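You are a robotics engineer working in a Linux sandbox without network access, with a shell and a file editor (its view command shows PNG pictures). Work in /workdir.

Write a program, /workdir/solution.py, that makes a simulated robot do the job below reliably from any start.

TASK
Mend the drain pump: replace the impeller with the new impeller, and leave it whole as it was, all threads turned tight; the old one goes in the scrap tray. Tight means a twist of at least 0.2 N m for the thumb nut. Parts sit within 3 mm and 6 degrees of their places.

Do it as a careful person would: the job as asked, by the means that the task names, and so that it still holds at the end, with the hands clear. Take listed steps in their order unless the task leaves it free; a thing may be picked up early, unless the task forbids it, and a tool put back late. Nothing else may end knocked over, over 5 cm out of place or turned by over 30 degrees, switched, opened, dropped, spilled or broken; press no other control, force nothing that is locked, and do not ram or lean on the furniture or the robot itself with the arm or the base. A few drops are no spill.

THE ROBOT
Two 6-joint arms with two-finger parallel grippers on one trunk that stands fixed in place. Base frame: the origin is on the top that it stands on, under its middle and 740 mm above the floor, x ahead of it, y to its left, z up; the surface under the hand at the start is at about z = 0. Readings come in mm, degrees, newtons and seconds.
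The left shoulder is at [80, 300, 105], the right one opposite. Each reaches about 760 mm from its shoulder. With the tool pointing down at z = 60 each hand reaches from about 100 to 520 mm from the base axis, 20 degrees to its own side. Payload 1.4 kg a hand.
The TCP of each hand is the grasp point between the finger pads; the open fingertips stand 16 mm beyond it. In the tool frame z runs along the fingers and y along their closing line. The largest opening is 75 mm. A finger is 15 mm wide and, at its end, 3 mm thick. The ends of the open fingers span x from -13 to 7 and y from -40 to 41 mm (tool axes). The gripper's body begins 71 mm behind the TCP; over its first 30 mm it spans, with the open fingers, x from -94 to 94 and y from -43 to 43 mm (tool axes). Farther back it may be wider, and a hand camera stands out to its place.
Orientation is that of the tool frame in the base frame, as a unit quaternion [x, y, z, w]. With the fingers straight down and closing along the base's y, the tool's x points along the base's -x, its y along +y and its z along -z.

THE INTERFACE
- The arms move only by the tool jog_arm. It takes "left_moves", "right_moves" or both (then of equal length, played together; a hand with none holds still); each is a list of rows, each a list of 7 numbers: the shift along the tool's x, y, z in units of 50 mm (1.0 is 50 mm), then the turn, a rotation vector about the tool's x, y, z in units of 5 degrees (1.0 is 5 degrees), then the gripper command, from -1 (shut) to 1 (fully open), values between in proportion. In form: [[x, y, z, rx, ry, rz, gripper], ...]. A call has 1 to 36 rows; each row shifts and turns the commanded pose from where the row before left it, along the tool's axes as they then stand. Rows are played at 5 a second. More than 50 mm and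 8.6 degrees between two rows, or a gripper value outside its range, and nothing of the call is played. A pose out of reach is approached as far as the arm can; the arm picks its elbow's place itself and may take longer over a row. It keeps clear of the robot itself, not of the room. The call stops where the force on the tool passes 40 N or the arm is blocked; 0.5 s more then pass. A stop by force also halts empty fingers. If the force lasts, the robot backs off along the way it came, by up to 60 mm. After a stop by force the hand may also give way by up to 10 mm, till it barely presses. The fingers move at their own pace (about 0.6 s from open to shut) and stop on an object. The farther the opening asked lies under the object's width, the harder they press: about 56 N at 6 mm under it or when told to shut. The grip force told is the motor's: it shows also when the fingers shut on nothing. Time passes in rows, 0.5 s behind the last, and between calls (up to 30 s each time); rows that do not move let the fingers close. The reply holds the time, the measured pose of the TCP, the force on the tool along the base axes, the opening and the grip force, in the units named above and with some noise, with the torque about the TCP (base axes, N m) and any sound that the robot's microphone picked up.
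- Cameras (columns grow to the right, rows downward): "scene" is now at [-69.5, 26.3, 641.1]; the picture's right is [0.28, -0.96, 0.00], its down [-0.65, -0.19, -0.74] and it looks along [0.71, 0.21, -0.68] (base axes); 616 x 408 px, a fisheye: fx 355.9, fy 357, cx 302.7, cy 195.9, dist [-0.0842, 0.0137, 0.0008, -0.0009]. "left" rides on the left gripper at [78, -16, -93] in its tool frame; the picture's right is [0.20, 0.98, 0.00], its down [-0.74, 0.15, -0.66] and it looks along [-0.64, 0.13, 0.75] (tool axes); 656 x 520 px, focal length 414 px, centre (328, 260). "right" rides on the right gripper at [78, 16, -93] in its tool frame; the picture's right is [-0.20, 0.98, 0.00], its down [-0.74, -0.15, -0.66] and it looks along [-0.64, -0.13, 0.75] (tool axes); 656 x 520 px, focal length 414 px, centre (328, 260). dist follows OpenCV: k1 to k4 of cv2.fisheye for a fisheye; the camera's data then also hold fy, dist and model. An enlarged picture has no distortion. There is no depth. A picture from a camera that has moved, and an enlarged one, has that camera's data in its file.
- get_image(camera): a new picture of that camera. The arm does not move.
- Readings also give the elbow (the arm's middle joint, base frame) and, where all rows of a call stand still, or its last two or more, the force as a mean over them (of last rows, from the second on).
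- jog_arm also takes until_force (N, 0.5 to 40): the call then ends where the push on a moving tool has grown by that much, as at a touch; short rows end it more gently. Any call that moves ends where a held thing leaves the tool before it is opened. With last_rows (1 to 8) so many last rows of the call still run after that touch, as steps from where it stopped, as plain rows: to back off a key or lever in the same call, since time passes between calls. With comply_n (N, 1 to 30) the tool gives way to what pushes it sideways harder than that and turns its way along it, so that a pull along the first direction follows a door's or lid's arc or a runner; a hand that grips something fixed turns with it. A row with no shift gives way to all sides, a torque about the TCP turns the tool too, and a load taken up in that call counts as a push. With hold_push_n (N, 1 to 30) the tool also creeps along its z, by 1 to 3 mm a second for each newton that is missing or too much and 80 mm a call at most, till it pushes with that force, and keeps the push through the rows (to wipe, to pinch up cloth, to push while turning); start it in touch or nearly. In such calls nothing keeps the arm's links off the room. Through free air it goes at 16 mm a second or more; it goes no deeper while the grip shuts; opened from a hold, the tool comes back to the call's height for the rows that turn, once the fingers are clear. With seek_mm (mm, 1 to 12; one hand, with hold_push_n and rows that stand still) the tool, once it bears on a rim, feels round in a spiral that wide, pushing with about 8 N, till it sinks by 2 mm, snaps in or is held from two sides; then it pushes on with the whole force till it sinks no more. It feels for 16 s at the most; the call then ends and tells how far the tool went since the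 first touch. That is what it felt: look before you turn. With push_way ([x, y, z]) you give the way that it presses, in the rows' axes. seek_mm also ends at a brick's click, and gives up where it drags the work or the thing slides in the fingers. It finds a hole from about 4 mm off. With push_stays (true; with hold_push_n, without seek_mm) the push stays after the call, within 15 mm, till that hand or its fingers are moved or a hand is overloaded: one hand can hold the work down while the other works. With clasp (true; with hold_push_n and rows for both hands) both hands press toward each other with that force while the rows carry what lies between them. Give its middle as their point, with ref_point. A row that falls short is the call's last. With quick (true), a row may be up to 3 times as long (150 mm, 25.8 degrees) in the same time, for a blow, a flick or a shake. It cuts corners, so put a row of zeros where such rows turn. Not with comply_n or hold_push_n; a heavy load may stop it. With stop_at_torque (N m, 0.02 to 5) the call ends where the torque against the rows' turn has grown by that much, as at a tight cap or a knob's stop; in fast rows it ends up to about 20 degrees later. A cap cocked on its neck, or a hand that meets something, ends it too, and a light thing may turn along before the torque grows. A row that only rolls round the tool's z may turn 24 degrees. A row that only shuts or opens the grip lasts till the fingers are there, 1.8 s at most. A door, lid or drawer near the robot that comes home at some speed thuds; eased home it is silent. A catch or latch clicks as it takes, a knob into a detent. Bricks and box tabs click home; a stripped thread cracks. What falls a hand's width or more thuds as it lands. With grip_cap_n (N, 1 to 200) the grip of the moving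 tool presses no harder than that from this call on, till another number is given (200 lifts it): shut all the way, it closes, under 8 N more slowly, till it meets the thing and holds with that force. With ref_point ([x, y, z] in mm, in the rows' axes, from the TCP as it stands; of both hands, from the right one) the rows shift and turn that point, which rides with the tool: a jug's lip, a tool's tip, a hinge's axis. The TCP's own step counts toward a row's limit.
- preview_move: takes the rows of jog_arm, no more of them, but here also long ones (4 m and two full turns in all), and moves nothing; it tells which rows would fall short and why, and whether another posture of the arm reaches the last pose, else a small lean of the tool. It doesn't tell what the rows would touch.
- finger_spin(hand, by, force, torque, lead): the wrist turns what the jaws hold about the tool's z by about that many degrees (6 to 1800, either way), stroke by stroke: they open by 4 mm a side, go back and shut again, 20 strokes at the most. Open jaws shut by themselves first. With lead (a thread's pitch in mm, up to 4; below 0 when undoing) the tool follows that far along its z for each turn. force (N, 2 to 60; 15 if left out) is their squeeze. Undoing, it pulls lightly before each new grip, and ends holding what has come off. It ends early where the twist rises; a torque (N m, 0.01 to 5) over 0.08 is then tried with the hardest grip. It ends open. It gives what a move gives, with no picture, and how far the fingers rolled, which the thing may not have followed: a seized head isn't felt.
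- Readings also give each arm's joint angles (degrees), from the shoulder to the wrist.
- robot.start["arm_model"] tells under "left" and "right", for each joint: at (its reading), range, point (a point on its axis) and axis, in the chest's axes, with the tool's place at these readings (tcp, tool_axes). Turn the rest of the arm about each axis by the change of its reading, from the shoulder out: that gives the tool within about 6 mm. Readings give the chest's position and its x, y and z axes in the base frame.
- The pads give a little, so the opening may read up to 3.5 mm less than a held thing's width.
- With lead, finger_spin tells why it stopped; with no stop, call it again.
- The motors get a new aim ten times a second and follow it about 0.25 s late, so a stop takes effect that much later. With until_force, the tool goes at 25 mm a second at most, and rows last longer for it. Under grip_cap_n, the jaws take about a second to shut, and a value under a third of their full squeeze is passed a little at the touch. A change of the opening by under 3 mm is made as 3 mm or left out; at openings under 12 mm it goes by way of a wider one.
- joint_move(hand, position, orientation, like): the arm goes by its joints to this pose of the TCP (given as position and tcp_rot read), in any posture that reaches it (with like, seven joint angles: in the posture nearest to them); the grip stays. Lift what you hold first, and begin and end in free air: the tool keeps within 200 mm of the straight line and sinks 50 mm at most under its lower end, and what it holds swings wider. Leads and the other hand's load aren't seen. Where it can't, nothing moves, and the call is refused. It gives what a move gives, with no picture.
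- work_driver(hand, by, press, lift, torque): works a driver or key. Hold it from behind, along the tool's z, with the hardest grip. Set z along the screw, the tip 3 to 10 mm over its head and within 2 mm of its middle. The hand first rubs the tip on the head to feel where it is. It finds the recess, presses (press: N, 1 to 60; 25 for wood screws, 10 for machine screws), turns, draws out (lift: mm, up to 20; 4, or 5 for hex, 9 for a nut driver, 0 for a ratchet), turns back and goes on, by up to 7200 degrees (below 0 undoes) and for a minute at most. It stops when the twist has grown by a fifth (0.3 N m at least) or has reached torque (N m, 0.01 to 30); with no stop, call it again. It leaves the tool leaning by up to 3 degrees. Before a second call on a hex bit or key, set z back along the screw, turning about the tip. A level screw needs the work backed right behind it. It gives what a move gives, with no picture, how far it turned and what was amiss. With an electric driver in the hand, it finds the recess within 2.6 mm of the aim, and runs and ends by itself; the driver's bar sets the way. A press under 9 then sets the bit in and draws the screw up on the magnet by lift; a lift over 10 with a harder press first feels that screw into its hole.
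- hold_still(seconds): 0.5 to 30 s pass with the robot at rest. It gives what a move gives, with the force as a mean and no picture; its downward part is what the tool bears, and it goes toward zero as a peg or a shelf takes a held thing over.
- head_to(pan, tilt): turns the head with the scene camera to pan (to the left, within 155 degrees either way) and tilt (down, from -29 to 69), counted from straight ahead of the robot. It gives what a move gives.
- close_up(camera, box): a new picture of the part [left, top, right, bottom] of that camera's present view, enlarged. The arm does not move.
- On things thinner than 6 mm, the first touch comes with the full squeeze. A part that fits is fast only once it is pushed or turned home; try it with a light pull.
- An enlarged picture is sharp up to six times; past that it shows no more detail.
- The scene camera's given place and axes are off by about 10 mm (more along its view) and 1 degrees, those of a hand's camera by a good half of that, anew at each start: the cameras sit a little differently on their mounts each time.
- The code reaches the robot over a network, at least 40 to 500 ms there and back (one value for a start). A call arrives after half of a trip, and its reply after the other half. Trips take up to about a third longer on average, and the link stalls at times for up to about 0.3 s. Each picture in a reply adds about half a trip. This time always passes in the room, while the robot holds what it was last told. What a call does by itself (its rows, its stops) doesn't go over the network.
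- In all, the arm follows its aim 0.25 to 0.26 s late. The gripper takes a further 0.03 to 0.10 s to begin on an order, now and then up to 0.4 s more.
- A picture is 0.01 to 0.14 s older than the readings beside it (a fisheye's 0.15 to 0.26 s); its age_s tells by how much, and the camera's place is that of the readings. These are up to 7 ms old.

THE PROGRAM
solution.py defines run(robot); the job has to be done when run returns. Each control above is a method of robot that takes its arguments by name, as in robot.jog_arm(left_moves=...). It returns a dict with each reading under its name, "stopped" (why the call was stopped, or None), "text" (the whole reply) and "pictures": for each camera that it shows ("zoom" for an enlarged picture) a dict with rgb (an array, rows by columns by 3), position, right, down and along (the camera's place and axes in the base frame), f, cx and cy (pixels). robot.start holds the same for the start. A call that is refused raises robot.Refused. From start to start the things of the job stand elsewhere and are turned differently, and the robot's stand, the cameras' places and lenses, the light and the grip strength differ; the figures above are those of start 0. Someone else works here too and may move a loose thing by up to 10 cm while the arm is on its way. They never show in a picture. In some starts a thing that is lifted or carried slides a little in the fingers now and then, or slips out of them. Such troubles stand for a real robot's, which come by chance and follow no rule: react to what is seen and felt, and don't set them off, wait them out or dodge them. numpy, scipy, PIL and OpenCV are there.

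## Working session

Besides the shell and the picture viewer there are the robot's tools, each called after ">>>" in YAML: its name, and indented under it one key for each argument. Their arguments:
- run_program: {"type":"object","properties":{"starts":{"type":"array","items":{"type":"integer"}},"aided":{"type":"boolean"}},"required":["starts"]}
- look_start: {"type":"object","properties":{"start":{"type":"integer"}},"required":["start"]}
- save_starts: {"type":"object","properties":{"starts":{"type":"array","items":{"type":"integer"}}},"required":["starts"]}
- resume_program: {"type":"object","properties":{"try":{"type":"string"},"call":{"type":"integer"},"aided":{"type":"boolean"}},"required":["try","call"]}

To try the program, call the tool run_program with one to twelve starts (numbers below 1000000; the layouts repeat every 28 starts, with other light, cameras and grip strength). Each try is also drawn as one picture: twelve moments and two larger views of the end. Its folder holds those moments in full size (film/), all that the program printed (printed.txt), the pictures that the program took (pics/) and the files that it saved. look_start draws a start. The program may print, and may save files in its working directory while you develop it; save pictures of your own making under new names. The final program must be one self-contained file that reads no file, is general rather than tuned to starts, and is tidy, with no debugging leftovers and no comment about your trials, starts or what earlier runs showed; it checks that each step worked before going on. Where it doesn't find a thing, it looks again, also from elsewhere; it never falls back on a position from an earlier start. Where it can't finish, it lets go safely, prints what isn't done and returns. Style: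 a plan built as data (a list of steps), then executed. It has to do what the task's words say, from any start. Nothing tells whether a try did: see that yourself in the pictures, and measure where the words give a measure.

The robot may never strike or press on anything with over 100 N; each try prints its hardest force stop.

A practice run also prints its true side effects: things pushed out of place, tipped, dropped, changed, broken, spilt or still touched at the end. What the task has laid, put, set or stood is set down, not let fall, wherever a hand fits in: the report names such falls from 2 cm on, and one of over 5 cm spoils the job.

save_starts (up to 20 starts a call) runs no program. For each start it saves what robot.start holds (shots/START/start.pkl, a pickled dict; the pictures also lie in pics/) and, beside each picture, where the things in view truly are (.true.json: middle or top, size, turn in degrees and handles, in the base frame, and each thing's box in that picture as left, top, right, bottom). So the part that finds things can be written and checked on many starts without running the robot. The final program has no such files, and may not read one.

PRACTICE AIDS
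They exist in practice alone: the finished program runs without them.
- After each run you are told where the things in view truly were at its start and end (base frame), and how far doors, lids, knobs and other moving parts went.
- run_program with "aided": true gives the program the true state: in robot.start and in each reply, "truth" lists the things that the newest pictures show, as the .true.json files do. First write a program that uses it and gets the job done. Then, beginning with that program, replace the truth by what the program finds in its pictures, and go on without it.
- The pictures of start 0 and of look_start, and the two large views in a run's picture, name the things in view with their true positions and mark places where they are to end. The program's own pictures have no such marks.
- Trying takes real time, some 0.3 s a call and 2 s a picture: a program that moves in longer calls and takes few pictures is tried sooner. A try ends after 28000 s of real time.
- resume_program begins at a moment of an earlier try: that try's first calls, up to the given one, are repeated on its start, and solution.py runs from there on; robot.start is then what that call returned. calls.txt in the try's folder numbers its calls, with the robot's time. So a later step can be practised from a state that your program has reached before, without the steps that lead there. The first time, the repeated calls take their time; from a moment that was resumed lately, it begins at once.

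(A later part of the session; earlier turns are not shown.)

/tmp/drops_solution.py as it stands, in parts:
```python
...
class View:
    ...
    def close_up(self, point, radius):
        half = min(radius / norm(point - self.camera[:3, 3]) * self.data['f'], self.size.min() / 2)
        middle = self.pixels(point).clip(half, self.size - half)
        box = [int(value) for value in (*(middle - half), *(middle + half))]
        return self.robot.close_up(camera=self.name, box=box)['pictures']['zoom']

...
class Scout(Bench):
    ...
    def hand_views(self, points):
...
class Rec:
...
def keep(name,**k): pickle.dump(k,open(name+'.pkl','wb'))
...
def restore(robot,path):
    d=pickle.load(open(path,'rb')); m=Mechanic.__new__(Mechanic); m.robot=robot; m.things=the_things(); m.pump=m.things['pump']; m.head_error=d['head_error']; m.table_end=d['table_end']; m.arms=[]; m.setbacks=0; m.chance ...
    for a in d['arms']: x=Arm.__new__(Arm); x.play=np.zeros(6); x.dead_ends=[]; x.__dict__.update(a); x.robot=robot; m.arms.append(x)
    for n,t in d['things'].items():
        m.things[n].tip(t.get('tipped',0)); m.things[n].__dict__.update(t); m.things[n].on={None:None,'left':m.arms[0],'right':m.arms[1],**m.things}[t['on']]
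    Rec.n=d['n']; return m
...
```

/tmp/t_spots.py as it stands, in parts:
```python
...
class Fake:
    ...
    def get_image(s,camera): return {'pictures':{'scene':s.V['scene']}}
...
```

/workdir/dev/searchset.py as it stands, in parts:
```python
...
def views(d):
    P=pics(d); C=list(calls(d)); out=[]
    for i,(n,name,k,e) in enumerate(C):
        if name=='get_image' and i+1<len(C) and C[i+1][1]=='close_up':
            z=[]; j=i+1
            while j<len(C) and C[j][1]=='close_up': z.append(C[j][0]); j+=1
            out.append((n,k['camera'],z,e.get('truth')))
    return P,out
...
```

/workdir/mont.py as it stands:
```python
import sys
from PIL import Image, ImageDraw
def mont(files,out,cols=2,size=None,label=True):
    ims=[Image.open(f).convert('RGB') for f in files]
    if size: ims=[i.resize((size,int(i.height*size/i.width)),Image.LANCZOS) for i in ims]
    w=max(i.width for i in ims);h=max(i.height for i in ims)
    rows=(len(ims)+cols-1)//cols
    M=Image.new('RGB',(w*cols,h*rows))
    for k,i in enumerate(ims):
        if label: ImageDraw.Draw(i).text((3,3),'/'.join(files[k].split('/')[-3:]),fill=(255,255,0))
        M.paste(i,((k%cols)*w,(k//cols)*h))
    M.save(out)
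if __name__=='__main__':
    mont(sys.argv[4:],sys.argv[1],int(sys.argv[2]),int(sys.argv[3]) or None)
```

>>> run_program:
  starts: [25,20,22,26,0,5,12,15,23,24]
  aided: true

```text
start 25: the program ran to its end; ended at 4048 s after 1706 calls; force stops 0; side effects: none; picture: runs/044_start25/film.png
truly, at the start (base frame, mm): pump volute middle [250.0, 44.0, 80.0], turned -90.0 degrees; lint chamber middle [250.0, 57.0, 112.0], turned -90.0 degrees; new impeller middle [342.0, -84.0, 12.0], turned -93.0 degrees; thumb nut middle [250.0, 96.0, 132.0], turned -90.0 degrees; thumb nut middle [250.0, 4.0, 132.0], turned -90.0 degrees; scrap top [188.0, -216.0, 4.0], turned -76.0 degrees; scrap tray middle [188.0, -216.0, 11.0], turned -76.0 degrees; pump leaflet middle [508.0, 0.0, 133.0], turned -83.0 degrees
truly, at the end (base frame, mm): seal ring middle [250.0, 50.0, 63.0], turned -90.0 degrees; pump volute middle [334.0, 254.0, 28.0], turned -54.0 degrees; lint chamber middle [291.0, 162.0, 25.0], turned -6.0 degrees; new impeller middle [342.0, -84.0, 12.0], turned -93.0 degrees; thumb nut middle [122.0, 51.0, 8.0], turned -40.0 degrees; thumb nut middle [134.0, -61.0, 8.0], turned 27.0 degrees; impeller middle [250.0, 50.0, 76.0], turned -90.0 degrees; scrap top [188.0, -216.0, 4.0], turned -76.0 degrees; scrap tray middle [188.0, -216.0, 11.0], turned -76.0 degrees; pump leaflet middle [508.0, 0.0, 133.0], turned -83.0 degrees
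FALLEN 402 [{'name': 'pump volute', 'centre': [334.0, 254.0, 28.0], 'size': [120.0, 56.0, 30.0], 'yaw': -54.0, 'tilt': 90, 'foot_top_z': [0.0, 56.0]}]
drop lint chamber: the lint chamber is not where it was
drop lint chamber: the lint chamber is nowhere to be seen
drop lint chamber: the lint chamber is nowhere to be seen
drop lint chamber: the lint chamber is nowhere to be seen
drop lint chamber: the lint chamber is nowhere to be seen
drop lint chamber: the lint chamber is nowhere to be seen
drop lint chamber: the lint chamber is nowhere to be seen
drop lint chamber: the lint chamber is nowhere to be seen
drop lint chamber: the lint chamber is nowhere to be seen
drop lint chamber: the lint chamber is nowhere to be seen
drop lint chamber: the lint chamber is nowhere to be seen
drop lint chamber: the lint chamber is nowhere to be seen
[('vol', 106, 0), ('lin', 158, 0), ('vol', 134, 1), ('lin', 173, 0), ('vol', 120, 90)] END 1706

start 20: the program ran to its end; ended at 737 s after 391 calls; force stops 0; side effects: none; picture: runs/044_start20/film.png
truly, at the start (base frame, mm): pump volute middle [287.0, -146.0, 80.0], turned -45.0 degrees; lint chamber middle [278.0, -136.0, 112.0], turned -45.0 degrees; new impeller middle [414.0, -186.0, 12.0], turned -67.0 degrees; thumb nut middle [250.0, -109.0, 132.0], turned -45.0 degrees; thumb nut middle [315.0, -174.0, 132.0], turned -45.0 degrees; scrap top [323.0, -369.0, 4.0], turned -18.0 degrees; scrap tray middle [323.0, -369.0, 11.0], turned -18.0 degrees; pump leaflet middle [480.0, 36.0, 133.0], turned -62.0 degrees
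truly, at the end (base frame, mm): seal ring middle [283.0, -141.0, 63.0], turned -45.0 degrees; pump volute middle [237.0, -315.0, 25.0], turned 45.0 degrees; lint chamber middle [291.0, 33.0, 17.0], turned -115.0 degrees; new impeller middle [414.0, -186.0, 12.0], turned -67.0 degrees; thumb nut middle [176.0, -42.0, 8.0], turned 30.0 degrees; thumb nut middle [124.0, -123.0, 8.0], turned 96.0 degrees; impeller middle [283.0, -141.0, 76.0], turned -45.0 degrees; scrap top [323.0, -369.0, 4.0], turned -18.0 degrees; scrap tray middle [323.0, -369.0, 11.0], turned -18.0 degrees; pump leaflet middle [480.0, 36.0, 133.0], turned -62.0 degrees
FALLEN 369 [{'name': 'pump volute', 'centre': [237.0, -315.0, 25.0], 'size': [120.0, 56.0, 30.0], 'yaw': 45.0, 'tilt': 90, 'foot_top_z': [-26.0, 77.0]}]
FALLEN 391 [{'name': 'lint chamber', 'centre': [291.0, 33.0, 17.0], 'size': [122.0, 56.0, 34.0], 'yaw': -115.0, 'tilt': 176, 'foot_top_z': [-5.0, 38.0]}]
[('vol', 107, 0), ('lin', 137, 0), ('vol', 103, 90), ('lin', 190, 176)] END 391

start 22: the program ran to its end; ended at 668 s after 323 calls; force stops 0; side effects: none; picture: runs/044_start22/film.png
truly, at the start (base frame, mm): seal ring middle [250.0, 50.0, 62.0], turned -90.0 degrees; pump volute middle [250.0, 44.0, 80.0], turned -90.0 degrees; lint chamber middle [250.0, 57.0, 112.0], turned -90.0 degrees; new impeller middle [47.0, -87.0, 12.0], turned 11.0 degrees; thumb nut middle [250.0, 96.0, 132.0], turned -90.0 degrees; thumb nut middle [250.0, 4.0, 132.0], turned -90.0 degrees; scrap top [205.0, -183.0, 4.0], turned -128.0 degrees; scrap tray middle [205.0, -183.0, 11.0], turned -128.0 degrees; pump leaflet middle [450.0, 53.0, 133.0], turned -91.0 degrees
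truly, at the end (base frame, mm): seal ring middle [250.0, 50.0, 63.0], turned -90.0 degrees; pump volute middle [220.0, 171.0, 15.0], turned -69.0 degrees; lint chamber middle [278.0, 249.0, 25.0], turned -67.0 degrees; new impeller middle [47.0, -87.0, 12.0], turned 11.0 degrees; thumb nut middle [259.0, 212.0, 8.0], turned -14.0 degrees; thumb nut middle [116.0, 79.0, 8.0], turned 73.0 degrees; impeller middle [250.0, 50.0, 76.0], turned -90.0 degrees; scrap top [205.0, -183.0, 4.0], turned -128.0 degrees; scrap tray middle [205.0, -183.0, 11.0], turned -128.0 degrees; pump leaflet middle [451.0, 53.0, 133.0], turned -91.0 degrees
FALLEN 307 [{'name': 'pump volute', 'centre': [238.0, 188.0, 23.0], 'size': [120.0, 56.0, 30.0], 'yaw': -91.0, 'tilt': 15, 'foot_top_z': [-7.0, 54.0]}]
FALLEN 323 [{'name': 'lint chamber', 'centre': [278.0, 249.0, 25.0], 'size': [122.0, 56.0, 34.0], 'yaw': -67.0, 'tilt': 90, 'foot_top_z': [-27.0, 77.0]}]
[('vol', 239, 15), ('lin', 187, 90)] END 323

start 26: the program ran to its end; ended at 797 s after 483 calls; force stops 0; side effects: none; picture: runs/044_start26/film.png
truly, at the start (base frame, mm): seal ring middle [250.0, 50.0, 62.0], turned -90.0 degrees; pump volute middle [250.0, 44.0, 80.0], turned -90.0 degrees; lint chamber middle [250.0, 57.0, 112.0], turned -90.0 degrees; new impeller middle [133.0, 28.0, 12.0], turned -7.0 degrees; thumb nut middle [250.0, 96.0, 132.0], turned -90.0 degrees; thumb nut middle [250.0, 4.0, 132.0], turned -90.0 degrees; scrap top [202.0, -144.0, 4.0], turned -147.0 degrees; pump leaflet middle [488.0, 135.0, 133.0], turned -80.0 degrees; scrap tray middle [202.0, -144.0, 11.0], turned -147.0 degrees
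truly, at the end (base frame, mm): seal ring middle [250.0, 50.0, 63.0], turned -90.0 degrees; pump volute middle [315.0, 145.0, 19.0], turned 29.0 degrees; lint chamber middle [299.0, 201.0, 17.0], turned 47.0 degrees; new impeller middle [133.0, 28.0, 12.0], turned -7.0 degrees; thumb nut middle [235.0, 209.0, 8.0], turned 23.0 degrees; thumb nut middle [341.0, -92.0, 8.0], turned -88.0 degrees; impeller middle [250.0, 50.0, 76.0], turned -90.0 degrees; scrap top [202.0, -144.0, 4.0], turned -147.0 degrees; scrap tray middle [202.0, -144.0, 11.0], turned -147.0 degrees; pump leaflet middle [493.0, 135.0, 133.0], turned -81.0 degrees
drop volute: no hand can get at the volute
drop volute: no hand can get at the volute
drop volute: no hand can get at the volute
drop volute: no hand can get at the volute
drop volute: no hand can get at the volute
drop volute: no hand can get at the volute
drop volute: no hand can get at the volute
drop volute: no hand can get at the volute
drop volute: no hand can get at the volute
drop volute: no hand can get at the volute
drop volute: no hand can get at the volute
drop volute: no hand can get at the volute
drop lint chamber: the lint chamber is not where it was
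FALLEN 483 [{'name': 'lint chamber', 'centre': [299.0, 201.0, 17.0], 'size': [122.0, 56.0, 34.0], 'yaw': 47.0, 'tilt': 176, 'foot_top_z': [-5.0, 38.0]}]
[('vol', 103, 0), ('lin', 90, 0), ('vol', 108, 7), ('lin', 104, 0), ('lin', 129, 0), ('lin', 101, 0), ('lin', 88, 0), ('lin', 120, 176)] END 483

start 0: the program ran to its end; ended at 903 s after 464 calls; force stops 0; side effects: none; picture: runs/044_start0/film.png
truly, at the start (base frame, mm): pump volute middle [250.0, 44.0, 80.0], turned -90.0 degrees; lint chamber middle [250.0, 57.0, 112.0], turned -90.0 degrees; new impeller middle [130.0, -131.0, 12.0], turned -48.0 degrees; thumb nut middle [250.0, 96.0, 132.0], turned -90.0 degrees; thumb nut middle [250.0, 4.0, 132.0], turned -90.0 degrees; scrap top [269.0, -249.0, 4.0], turned -51.0 degrees; scrap tray middle [269.0, -249.0, 11.0], turned -51.0 degrees; pump leaflet middle [521.0, 12.0, 133.0], turned -94.0 degrees
truly, at the end (base frame, mm): seal ring middle [250.0, 50.0, 63.0], turned -90.0 degrees; pump volute middle [288.0, 150.0, 15.0], turned -44.0 degrees; lint chamber middle [347.0, 196.0, 27.0], turned 22.0 degrees; new impeller middle [130.0, -131.0, 12.0], turned -48.0 degrees; thumb nut middle [128.0, 57.0, 8.0], turned -65.0 degrees; thumb nut middle [246.0, 210.0, 8.0], turned 44.0 degrees; impeller middle [250.0, 50.0, 76.0], turned -90.0 degrees; scrap top [269.0, -249.0, 4.0], turned -51.0 degrees; scrap tray middle [269.0, -249.0, 11.0], turned -51.0 degrees
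drop volute: no hand can get at the volute
FALLEN 401 [{'name': 'pump volute', 'centre': [289.0, 151.0, 15.0], 'size': [120.0, 56.0, 30.0], 'yaw': -46.0, 'tilt': 180, 'foot_top_z': [0.0, 30.0]}]
FALLEN 464 [{'name': 'lint chamber', 'centre': [347.0, 196.0, 27.0], 'size': [122.0, 56.0, 34.0], 'yaw': 22.0, 'tilt': 90, 'foot_top_z': [-8.0, 62.0]}]
[('vol', 96, 0), ('lin', 108, 0), ('vol', 131, 1), ('lin', 114, 0), ('vol', 108, 180), ('lin', 148, 0), ('lin', 97, 0), ('lin', 139, 90)] END 464

start 5: the program ran to its end; ended at 570 s after 368 calls; force stops 0; side effects: none; picture: runs/044_start5/film.png
truly, at the start (base frame, mm): pump volute middle [250.0, 144.0, 80.0], turned -90.0 degrees; lint chamber middle [250.0, 157.0, 112.0], turned -90.0 degrees; new impeller middle [148.0, -9.0, 12.0], turned -61.0 degrees; thumb nut middle [250.0, 196.0, 132.0], turned -90.0 degrees; thumb nut middle [250.0, 104.0, 132.0], turned -90.0 degrees; scrap top [230.0, -130.0, 4.0], turned -112.0 degrees; pump leaflet middle [512.0, 26.0, 133.0], turned -82.0 degrees; scrap tray middle [230.0, -130.0, 11.0], turned -112.0 degrees
truly, at the end (base frame, mm): seal ring middle [250.0, 150.0, 63.0], turned -90.0 degrees; pump volute middle [350.0, 194.0, 18.0], turned -35.0 degrees; lint chamber middle [373.0, 353.0, 17.0], turned 147.0 degrees; new impeller middle [148.0, -9.0, 12.0], turned -61.0 degrees; thumb nut middle [129.0, 116.0, 8.0], turned -97.0 degrees; thumb nut middle [307.0, 315.0, 8.0], turned -26.0 degrees; impeller middle [250.0, 150.0, 76.0], turned -90.0 degrees; scrap top [230.0, -130.0, 4.0], turned -112.0 degrees; scrap tray middle [230.0, -130.0, 11.0], turned -112.0 degrees
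FALLEN 277 [{'name': 'pump volute', 'centre': [350.0, 194.0, 18.0], 'size': [120.0, 56.0, 30.0], 'yaw': -35.0, 'tilt': 176, 'foot_top_z': [-2.0, 37.0]}]
FALLEN 368 [{'name': 'lint chamber', 'centre': [373.0, 353.0, 17.0], 'size': [122.0, 56.0, 34.0], 'yaw': 147.0, 'tilt': 176, 'foot_top_z': [-5.0, 38.0]}]
[('vol', 219, 176), ('lin', 106, 0), ('lin', 108, 0), ('lin', 104, 0), ('lin', 99, 0), ('lin', 209, 176)] END 368

start 12: the program ran to its end; ended at 843 s after 421 calls; force stops 0; side effects: none; picture: runs/044_start12/film.png
truly, at the start (base frame, mm): pump volute middle [250.0, 44.0, 80.0], turned -90.0 degrees; lint chamber middle [250.0, 57.0, 112.0], turned -90.0 degrees; new impeller middle [119.0, 102.0, 12.0], turned 35.0 degrees; thumb nut middle [250.0, 96.0, 132.0], turned -90.0 degrees; thumb nut middle [250.0, 4.0, 132.0], turned -90.0 degrees; scrap top [178.0, -109.0, 4.0], turned -76.0 degrees; pump leaflet middle [519.0, 79.0, 133.0], turned -79.0 degrees; scrap tray middle [178.0, -109.0, 11.0], turned -76.0 degrees
truly, at the end (base frame, mm): seal ring middle [250.0, 50.0, 63.0], turned -90.0 degrees; pump volute middle [391.0, 73.0, 15.0], turned -91.0 degrees; lint chamber middle [340.0, 513.0, 17.0], turned -85.0 degrees; new impeller middle [119.0, 102.0, 12.0], turned 35.0 degrees; thumb nut middle [134.0, 34.0, 8.0], turned -51.0 degrees; thumb nut middle [255.0, 208.0, 8.0], turned 2.0 degrees; impeller middle [250.0, 50.0, 76.0], turned -90.0 degrees; scrap top [178.0, -109.0, 4.0], turned -76.0 degrees; scrap tray middle [178.0, -109.0, 11.0], turned -76.0 degrees; pump leaflet middle [519.0, 79.0, 133.0], turned -79.0 degrees
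drop lint chamber: the lint chamber is not where it was
drop volute: no hand can get at the volute
drop volute: no hand can get at the volute
drop volute: no hand can get at the volute
drop volute: no hand can get at the volute
drop volute: no hand can get at the volute
drop volute: no hand can get at the volute
drop volute: no hand can get at the volute
drop volute: no hand can get at the volute
drop volute: no hand can get at the volute
drop volute: no hand can get at the volute
drop volute: no hand can get at the volute
drop volute: no hand can get at the volute
FALLEN 421 [{'name': 'lint chamber', 'centre': [340.0, 513.0, 17.0], 'size': [122.0, 56.0, 34.0], 'yaw': -85.0, 'tilt': 176, 'foot_top_z': [-5.0, 38.0]}]
[('vol', 145, 0), ('lin', 114, 0), ('vol', 99, 0), ('lin', 176, 0), ('lin', 202, 176)] END 421

start 15: the program ran to its end; ended at 798 s after 379 calls; force stops 0; side effects: none; picture: runs/044_start15/film.png
truly, at the start (base frame, mm): seal ring middle [250.0, 0.0, 62.0], turned -90.0 degrees; pump volute middle [250.0, -6.0, 80.0], turned -90.0 degrees; lint chamber middle [250.0, 7.0, 112.0], turned -90.0 degrees; new impeller middle [158.0, -270.0, 12.0], turned 89.0 degrees; thumb nut middle [250.0, 46.0, 132.0], turned -90.0 degrees; thumb nut middle [250.0, -46.0, 132.0], turned -90.0 degrees; scrap top [294.0, -227.0, 4.0], turned -113.0 degrees; scrap tray middle [294.0, -227.0, 11.0], turned -113.0 degrees; pump leaflet middle [509.0, -52.0, 133.0], turned -92.0 degrees
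truly, at the end (base frame, mm): seal ring middle [250.0, 0.0, 63.0], turned -90.0 degrees; pump volute middle [436.0, 302.0, 15.0], turned -17.0 degrees; lint chamber middle [309.0, 140.0, 25.0], turned 13.0 degrees; new impeller middle [158.0, -270.0, 12.0], turned 89.0 degrees; thumb nut middle [127.0, 34.0, 8.0], turned -55.0 degrees; thumb nut middle [127.0, -81.0, 8.0], turned -115.0 degrees; impeller middle [250.0, 0.0, 76.0], turned -90.0 degrees; scrap top [294.0, -227.0, 4.0], turned -113.0 degrees; scrap tray middle [294.0, -227.0, 11.0], turned -113.0 degrees; pump leaflet middle [509.0, -52.0, 133.0], turned -92.0 degrees
FALLEN 292 [{'name': 'pump volute', 'centre': [436.0, 302.0, 15.0], 'size': [120.0, 56.0, 30.0], 'yaw': -17.0, 'tilt': 180, 'foot_top_z': [0.0, 30.0]}]
drop lint chamber: the lint chamber is not where it was
FALLEN 379 [{'name': 'lint chamber', 'centre': [309.0, 140.0, 25.0], 'size': [122.0, 56.0, 34.0], 'yaw': 13.0, 'tilt': 90, 'foot_top_z': [-27.0, 77.0]}]
[('vol', 170, 180), ('lin', 111, 0), ('lin', 141, 0), ('lin', 99, 0), ('lin', 136, 90)] END 379

start 23: the program ran to its end; ended at 780 s after 457 calls; force stops 0; side effects: none; picture: runs/044_start23/film.png
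truly, at the start (base frame, mm): pump volute middle [250.0, -156.0, 80.0], turned -90.0 degrees; lint chamber middle [250.0, -143.0, 112.0], turned -90.0 degrees; new impeller middle [210.0, -314.0, 12.0], turned 5.0 degrees; thumb nut middle [250.0, -104.0, 132.0], turned -90.0 degrees; thumb nut middle [250.0, -196.0, 132.0], turned -90.0 degrees; scrap top [282.0, -451.0, 4.0], turned -86.0 degrees; pump leaflet middle [457.0, -144.0, 133.0], turned -90.0 degrees; scrap tray middle [282.0, -451.0, 11.0], turned -86.0 degrees
truly, at the end (base frame, mm): seal ring middle [249.0, -150.0, 63.0], turned -90.0 degrees; pump volute middle [305.0, 31.0, 15.0], turned -92.0 degrees; lint chamber middle [255.0, 71.0, 17.0], turned -79.0 degrees; new impeller middle [210.0, -314.0, 12.0], turned 5.0 degrees; thumb nut middle [234.0, 0.0, 8.0], turned -64.0 degrees; thumb nut middle [142.0, -36.0, 8.0], turned 4.0 degrees; impeller middle [250.0, -150.0, 76.0], turned -90.0 degrees; scrap top [282.0, -451.0, 4.0], turned -86.0 degrees; scrap tray middle [282.0, -451.0, 11.0], turned -86.0 degrees; pump leaflet middle [457.0, -144.0, 133.0], turned -90.0 degrees
drop lint chamber: the lint chamber is not where it was
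drop volute: the fingers do not get round the volute
drop volute: the fingers do not get round the volute
drop volute: the fingers do not get round the volute
drop volute: the fingers do not get round the volute
drop volute: the fingers do not get round the volute
drop volute: the fingers do not get round the volute
drop volute: the fingers do not get round the volute
drop volute: the fingers do not get round the volute
drop volute: the fingers do not get round the volute
drop volute: the fingers do not get round the volute
drop volute: the fingers do not get round the volute
drop volute: the fingers do not get round the volute
drop lint chamber: no hand can get at the lint chamber
drop lint chamber: the lint chamber faces the other way
drop lint chamber: no hand can get at the lint chamber
drop lint chamber: no hand can get at the lint chamber
drop lint chamber: no hand can get at the lint chamber
drop lint chamber: no hand can get at the lint chamber
drop lint chamber: no hand can get at the lint chamber
drop lint chamber: the lint chamber has to be taken another way
drop lint chamber: no hand can get at the lint chamber
drop lint chamber: no hand can get at the lint chamber
drop lint chamber: no hand can get at the lint chamber
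drop lint chamber: no hand can get at the lint chamber
[('vol', 198, 0), ('lin', 155, 0)] END 457

start 24: the program ran to its end; ended at 566 s after 359 calls; force stops 0; side effects: none; picture: runs/044_start24/film.png
truly, at the start (base frame, mm): seal ring middle [250.0, 0.0, 62.0], turned -90.0 degrees; pump volute middle [250.0, -6.0, 80.0], turned -90.0 degrees; lint chamber middle [250.0, 7.0, 112.0], turned -90.0 degrees; new impeller middle [274.0, 169.0, 12.0], turned 86.0 degrees; thumb nut middle [250.0, 46.0, 132.0], turned -90.0 degrees; thumb nut middle [250.0, -46.0, 132.0], turned -90.0 degrees; scrap top [167.0, -158.0, 4.0], turned -100.0 degrees; pump leaflet middle [494.0, -59.0, 133.0], turned -76.0 degrees; scrap tray middle [167.0, -158.0, 11.0], turned -100.0 degrees
truly, at the end (base frame, mm): seal ring middle [251.0, 0.0, 63.0], turned -90.0 degrees; pump volute middle [291.0, 348.0, 15.0], turned 22.0 degrees; lint chamber middle [304.0, 274.0, 25.0], turned -35.0 degrees; new impeller middle [274.0, 169.0, 12.0], turned 86.0 degrees; thumb nut middle [129.0, 39.0, 8.0], turned -56.0 degrees; thumb nut middle [302.0, -153.0, 8.0], turned -75.0 degrees; impeller middle [250.0, 0.0, 76.0], turned -90.0 degrees; scrap top [167.0, -158.0, 4.0], turned -100.0 degrees; scrap tray middle [167.0, -158.0, 11.0], turned -100.0 degrees; pump leaflet middle [494.0, -59.0, 133.0], turned -76.0 degrees
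FALLEN 277 [{'name': 'pump volute', 'centre': [291.0, 348.0, 15.0], 'size': [120.0, 56.0, 30.0], 'yaw': 23.0, 'tilt': 180, 'foot_top_z': [0.0, 30.0]}]
FALLEN 359 [{'name': 'lint chamber', 'centre': [304.0, 274.0, 25.0], 'size': [122.0, 56.0, 34.0], 'yaw': -35.0, 'tilt': 90, 'foot_top_z': [-27.0, 77.0]}]
[('vol', 184, 180), ('lin', 139, 0), ('lin', 111, 0), ('lin', 99, 0), ('lin', 168, 90)] END 359
```

```bash
cd /workdir
cp solution.py /tmp/drops_solution.py; cat src/*.py dev/dbg.py dev/full.py > solution.py; cat >> solution.py <<'EOF'
def run(robot):
    r=Rec(robot); m=restore(r,'/workdir/runs/044_start20/end.pkl'); r.head_to(pan=0,tilt=60); r.get_image(camera='scene'); T={x['name']:x for x in r.truth}; views=[]
    for name,tn in (('volute','pump volute'),('lint chamber','lint chamber')):
        p=np.array([*T[tn]['centre'][:2],0.])
        for k in range(2):
            m.setbacks=3*k
            for v in m.hand_views([p]):
                z=v.close_up(p+[0,0,20],130); views.append(dict(name=name,truth=T[tn],data=v.data,camera=v.camera,zoom=z,side=v.name))
    keep('views',views=views)
EOF
```

```text
(no output)
```

>>> resume_program:
  try: "runs/044_start20"
  call: 391
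  aided: true

```text
start 20: the program ran to its end; ended at 783 s after 23 calls; force stops 0; side effects: none; picture: runs/045_start20/film.png
truly, at the start (base frame, mm): pump volute middle [287.0, -146.0, 80.0], turned -45.0 degrees; lint chamber middle [278.0, -136.0, 112.0], turned -45.0 degrees; new impeller middle [414.0, -186.0, 12.0], turned -67.0 degrees; thumb nut middle [250.0, -109.0, 132.0], turned -45.0 degrees; thumb nut middle [315.0, -174.0, 132.0], turned -45.0 degrees; scrap top [323.0, -369.0, 4.0], turned -18.0 degrees; scrap tray middle [323.0, -369.0, 11.0], turned -18.0 degrees; pump leaflet middle [480.0, 36.0, 133.0], turned -62.0 degrees
truly, at the end (base frame, mm): seal ring middle [283.0, -141.0, 63.0], turned -45.0 degrees; pump volute middle [237.0, -315.0, 25.0], turned 45.0 degrees; lint chamber middle [291.0, 33.0, 17.0], turned -115.0 degrees; new impeller middle [414.0, -186.0, 12.0], turned -67.0 degrees; thumb nut middle [176.0, -42.0, 8.0], turned 30.0 degrees; thumb nut middle [124.0, -123.0, 8.0], turned 96.0 degrees; impeller middle [283.0, -141.0, 76.0], turned -45.0 degrees; pump leaflet middle [480.0, 36.0, 133.0], turned -62.0 degrees; scrap tray middle [323.0, -369.0, 11.0], turned -18.0 degrees
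```

```bash
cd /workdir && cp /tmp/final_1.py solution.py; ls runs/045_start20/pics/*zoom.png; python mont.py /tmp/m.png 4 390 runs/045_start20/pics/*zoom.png
```

```text
runs/045_start20/pics/444_zoom.png
runs/045_start20/pics/447_zoom.png
runs/045_start20/pics/450_zoom.png
runs/045_start20/pics/454_zoom.png
runs/045_start20/pics/458_zoom.png
runs/045_start20/pics/463_zoom.png
```

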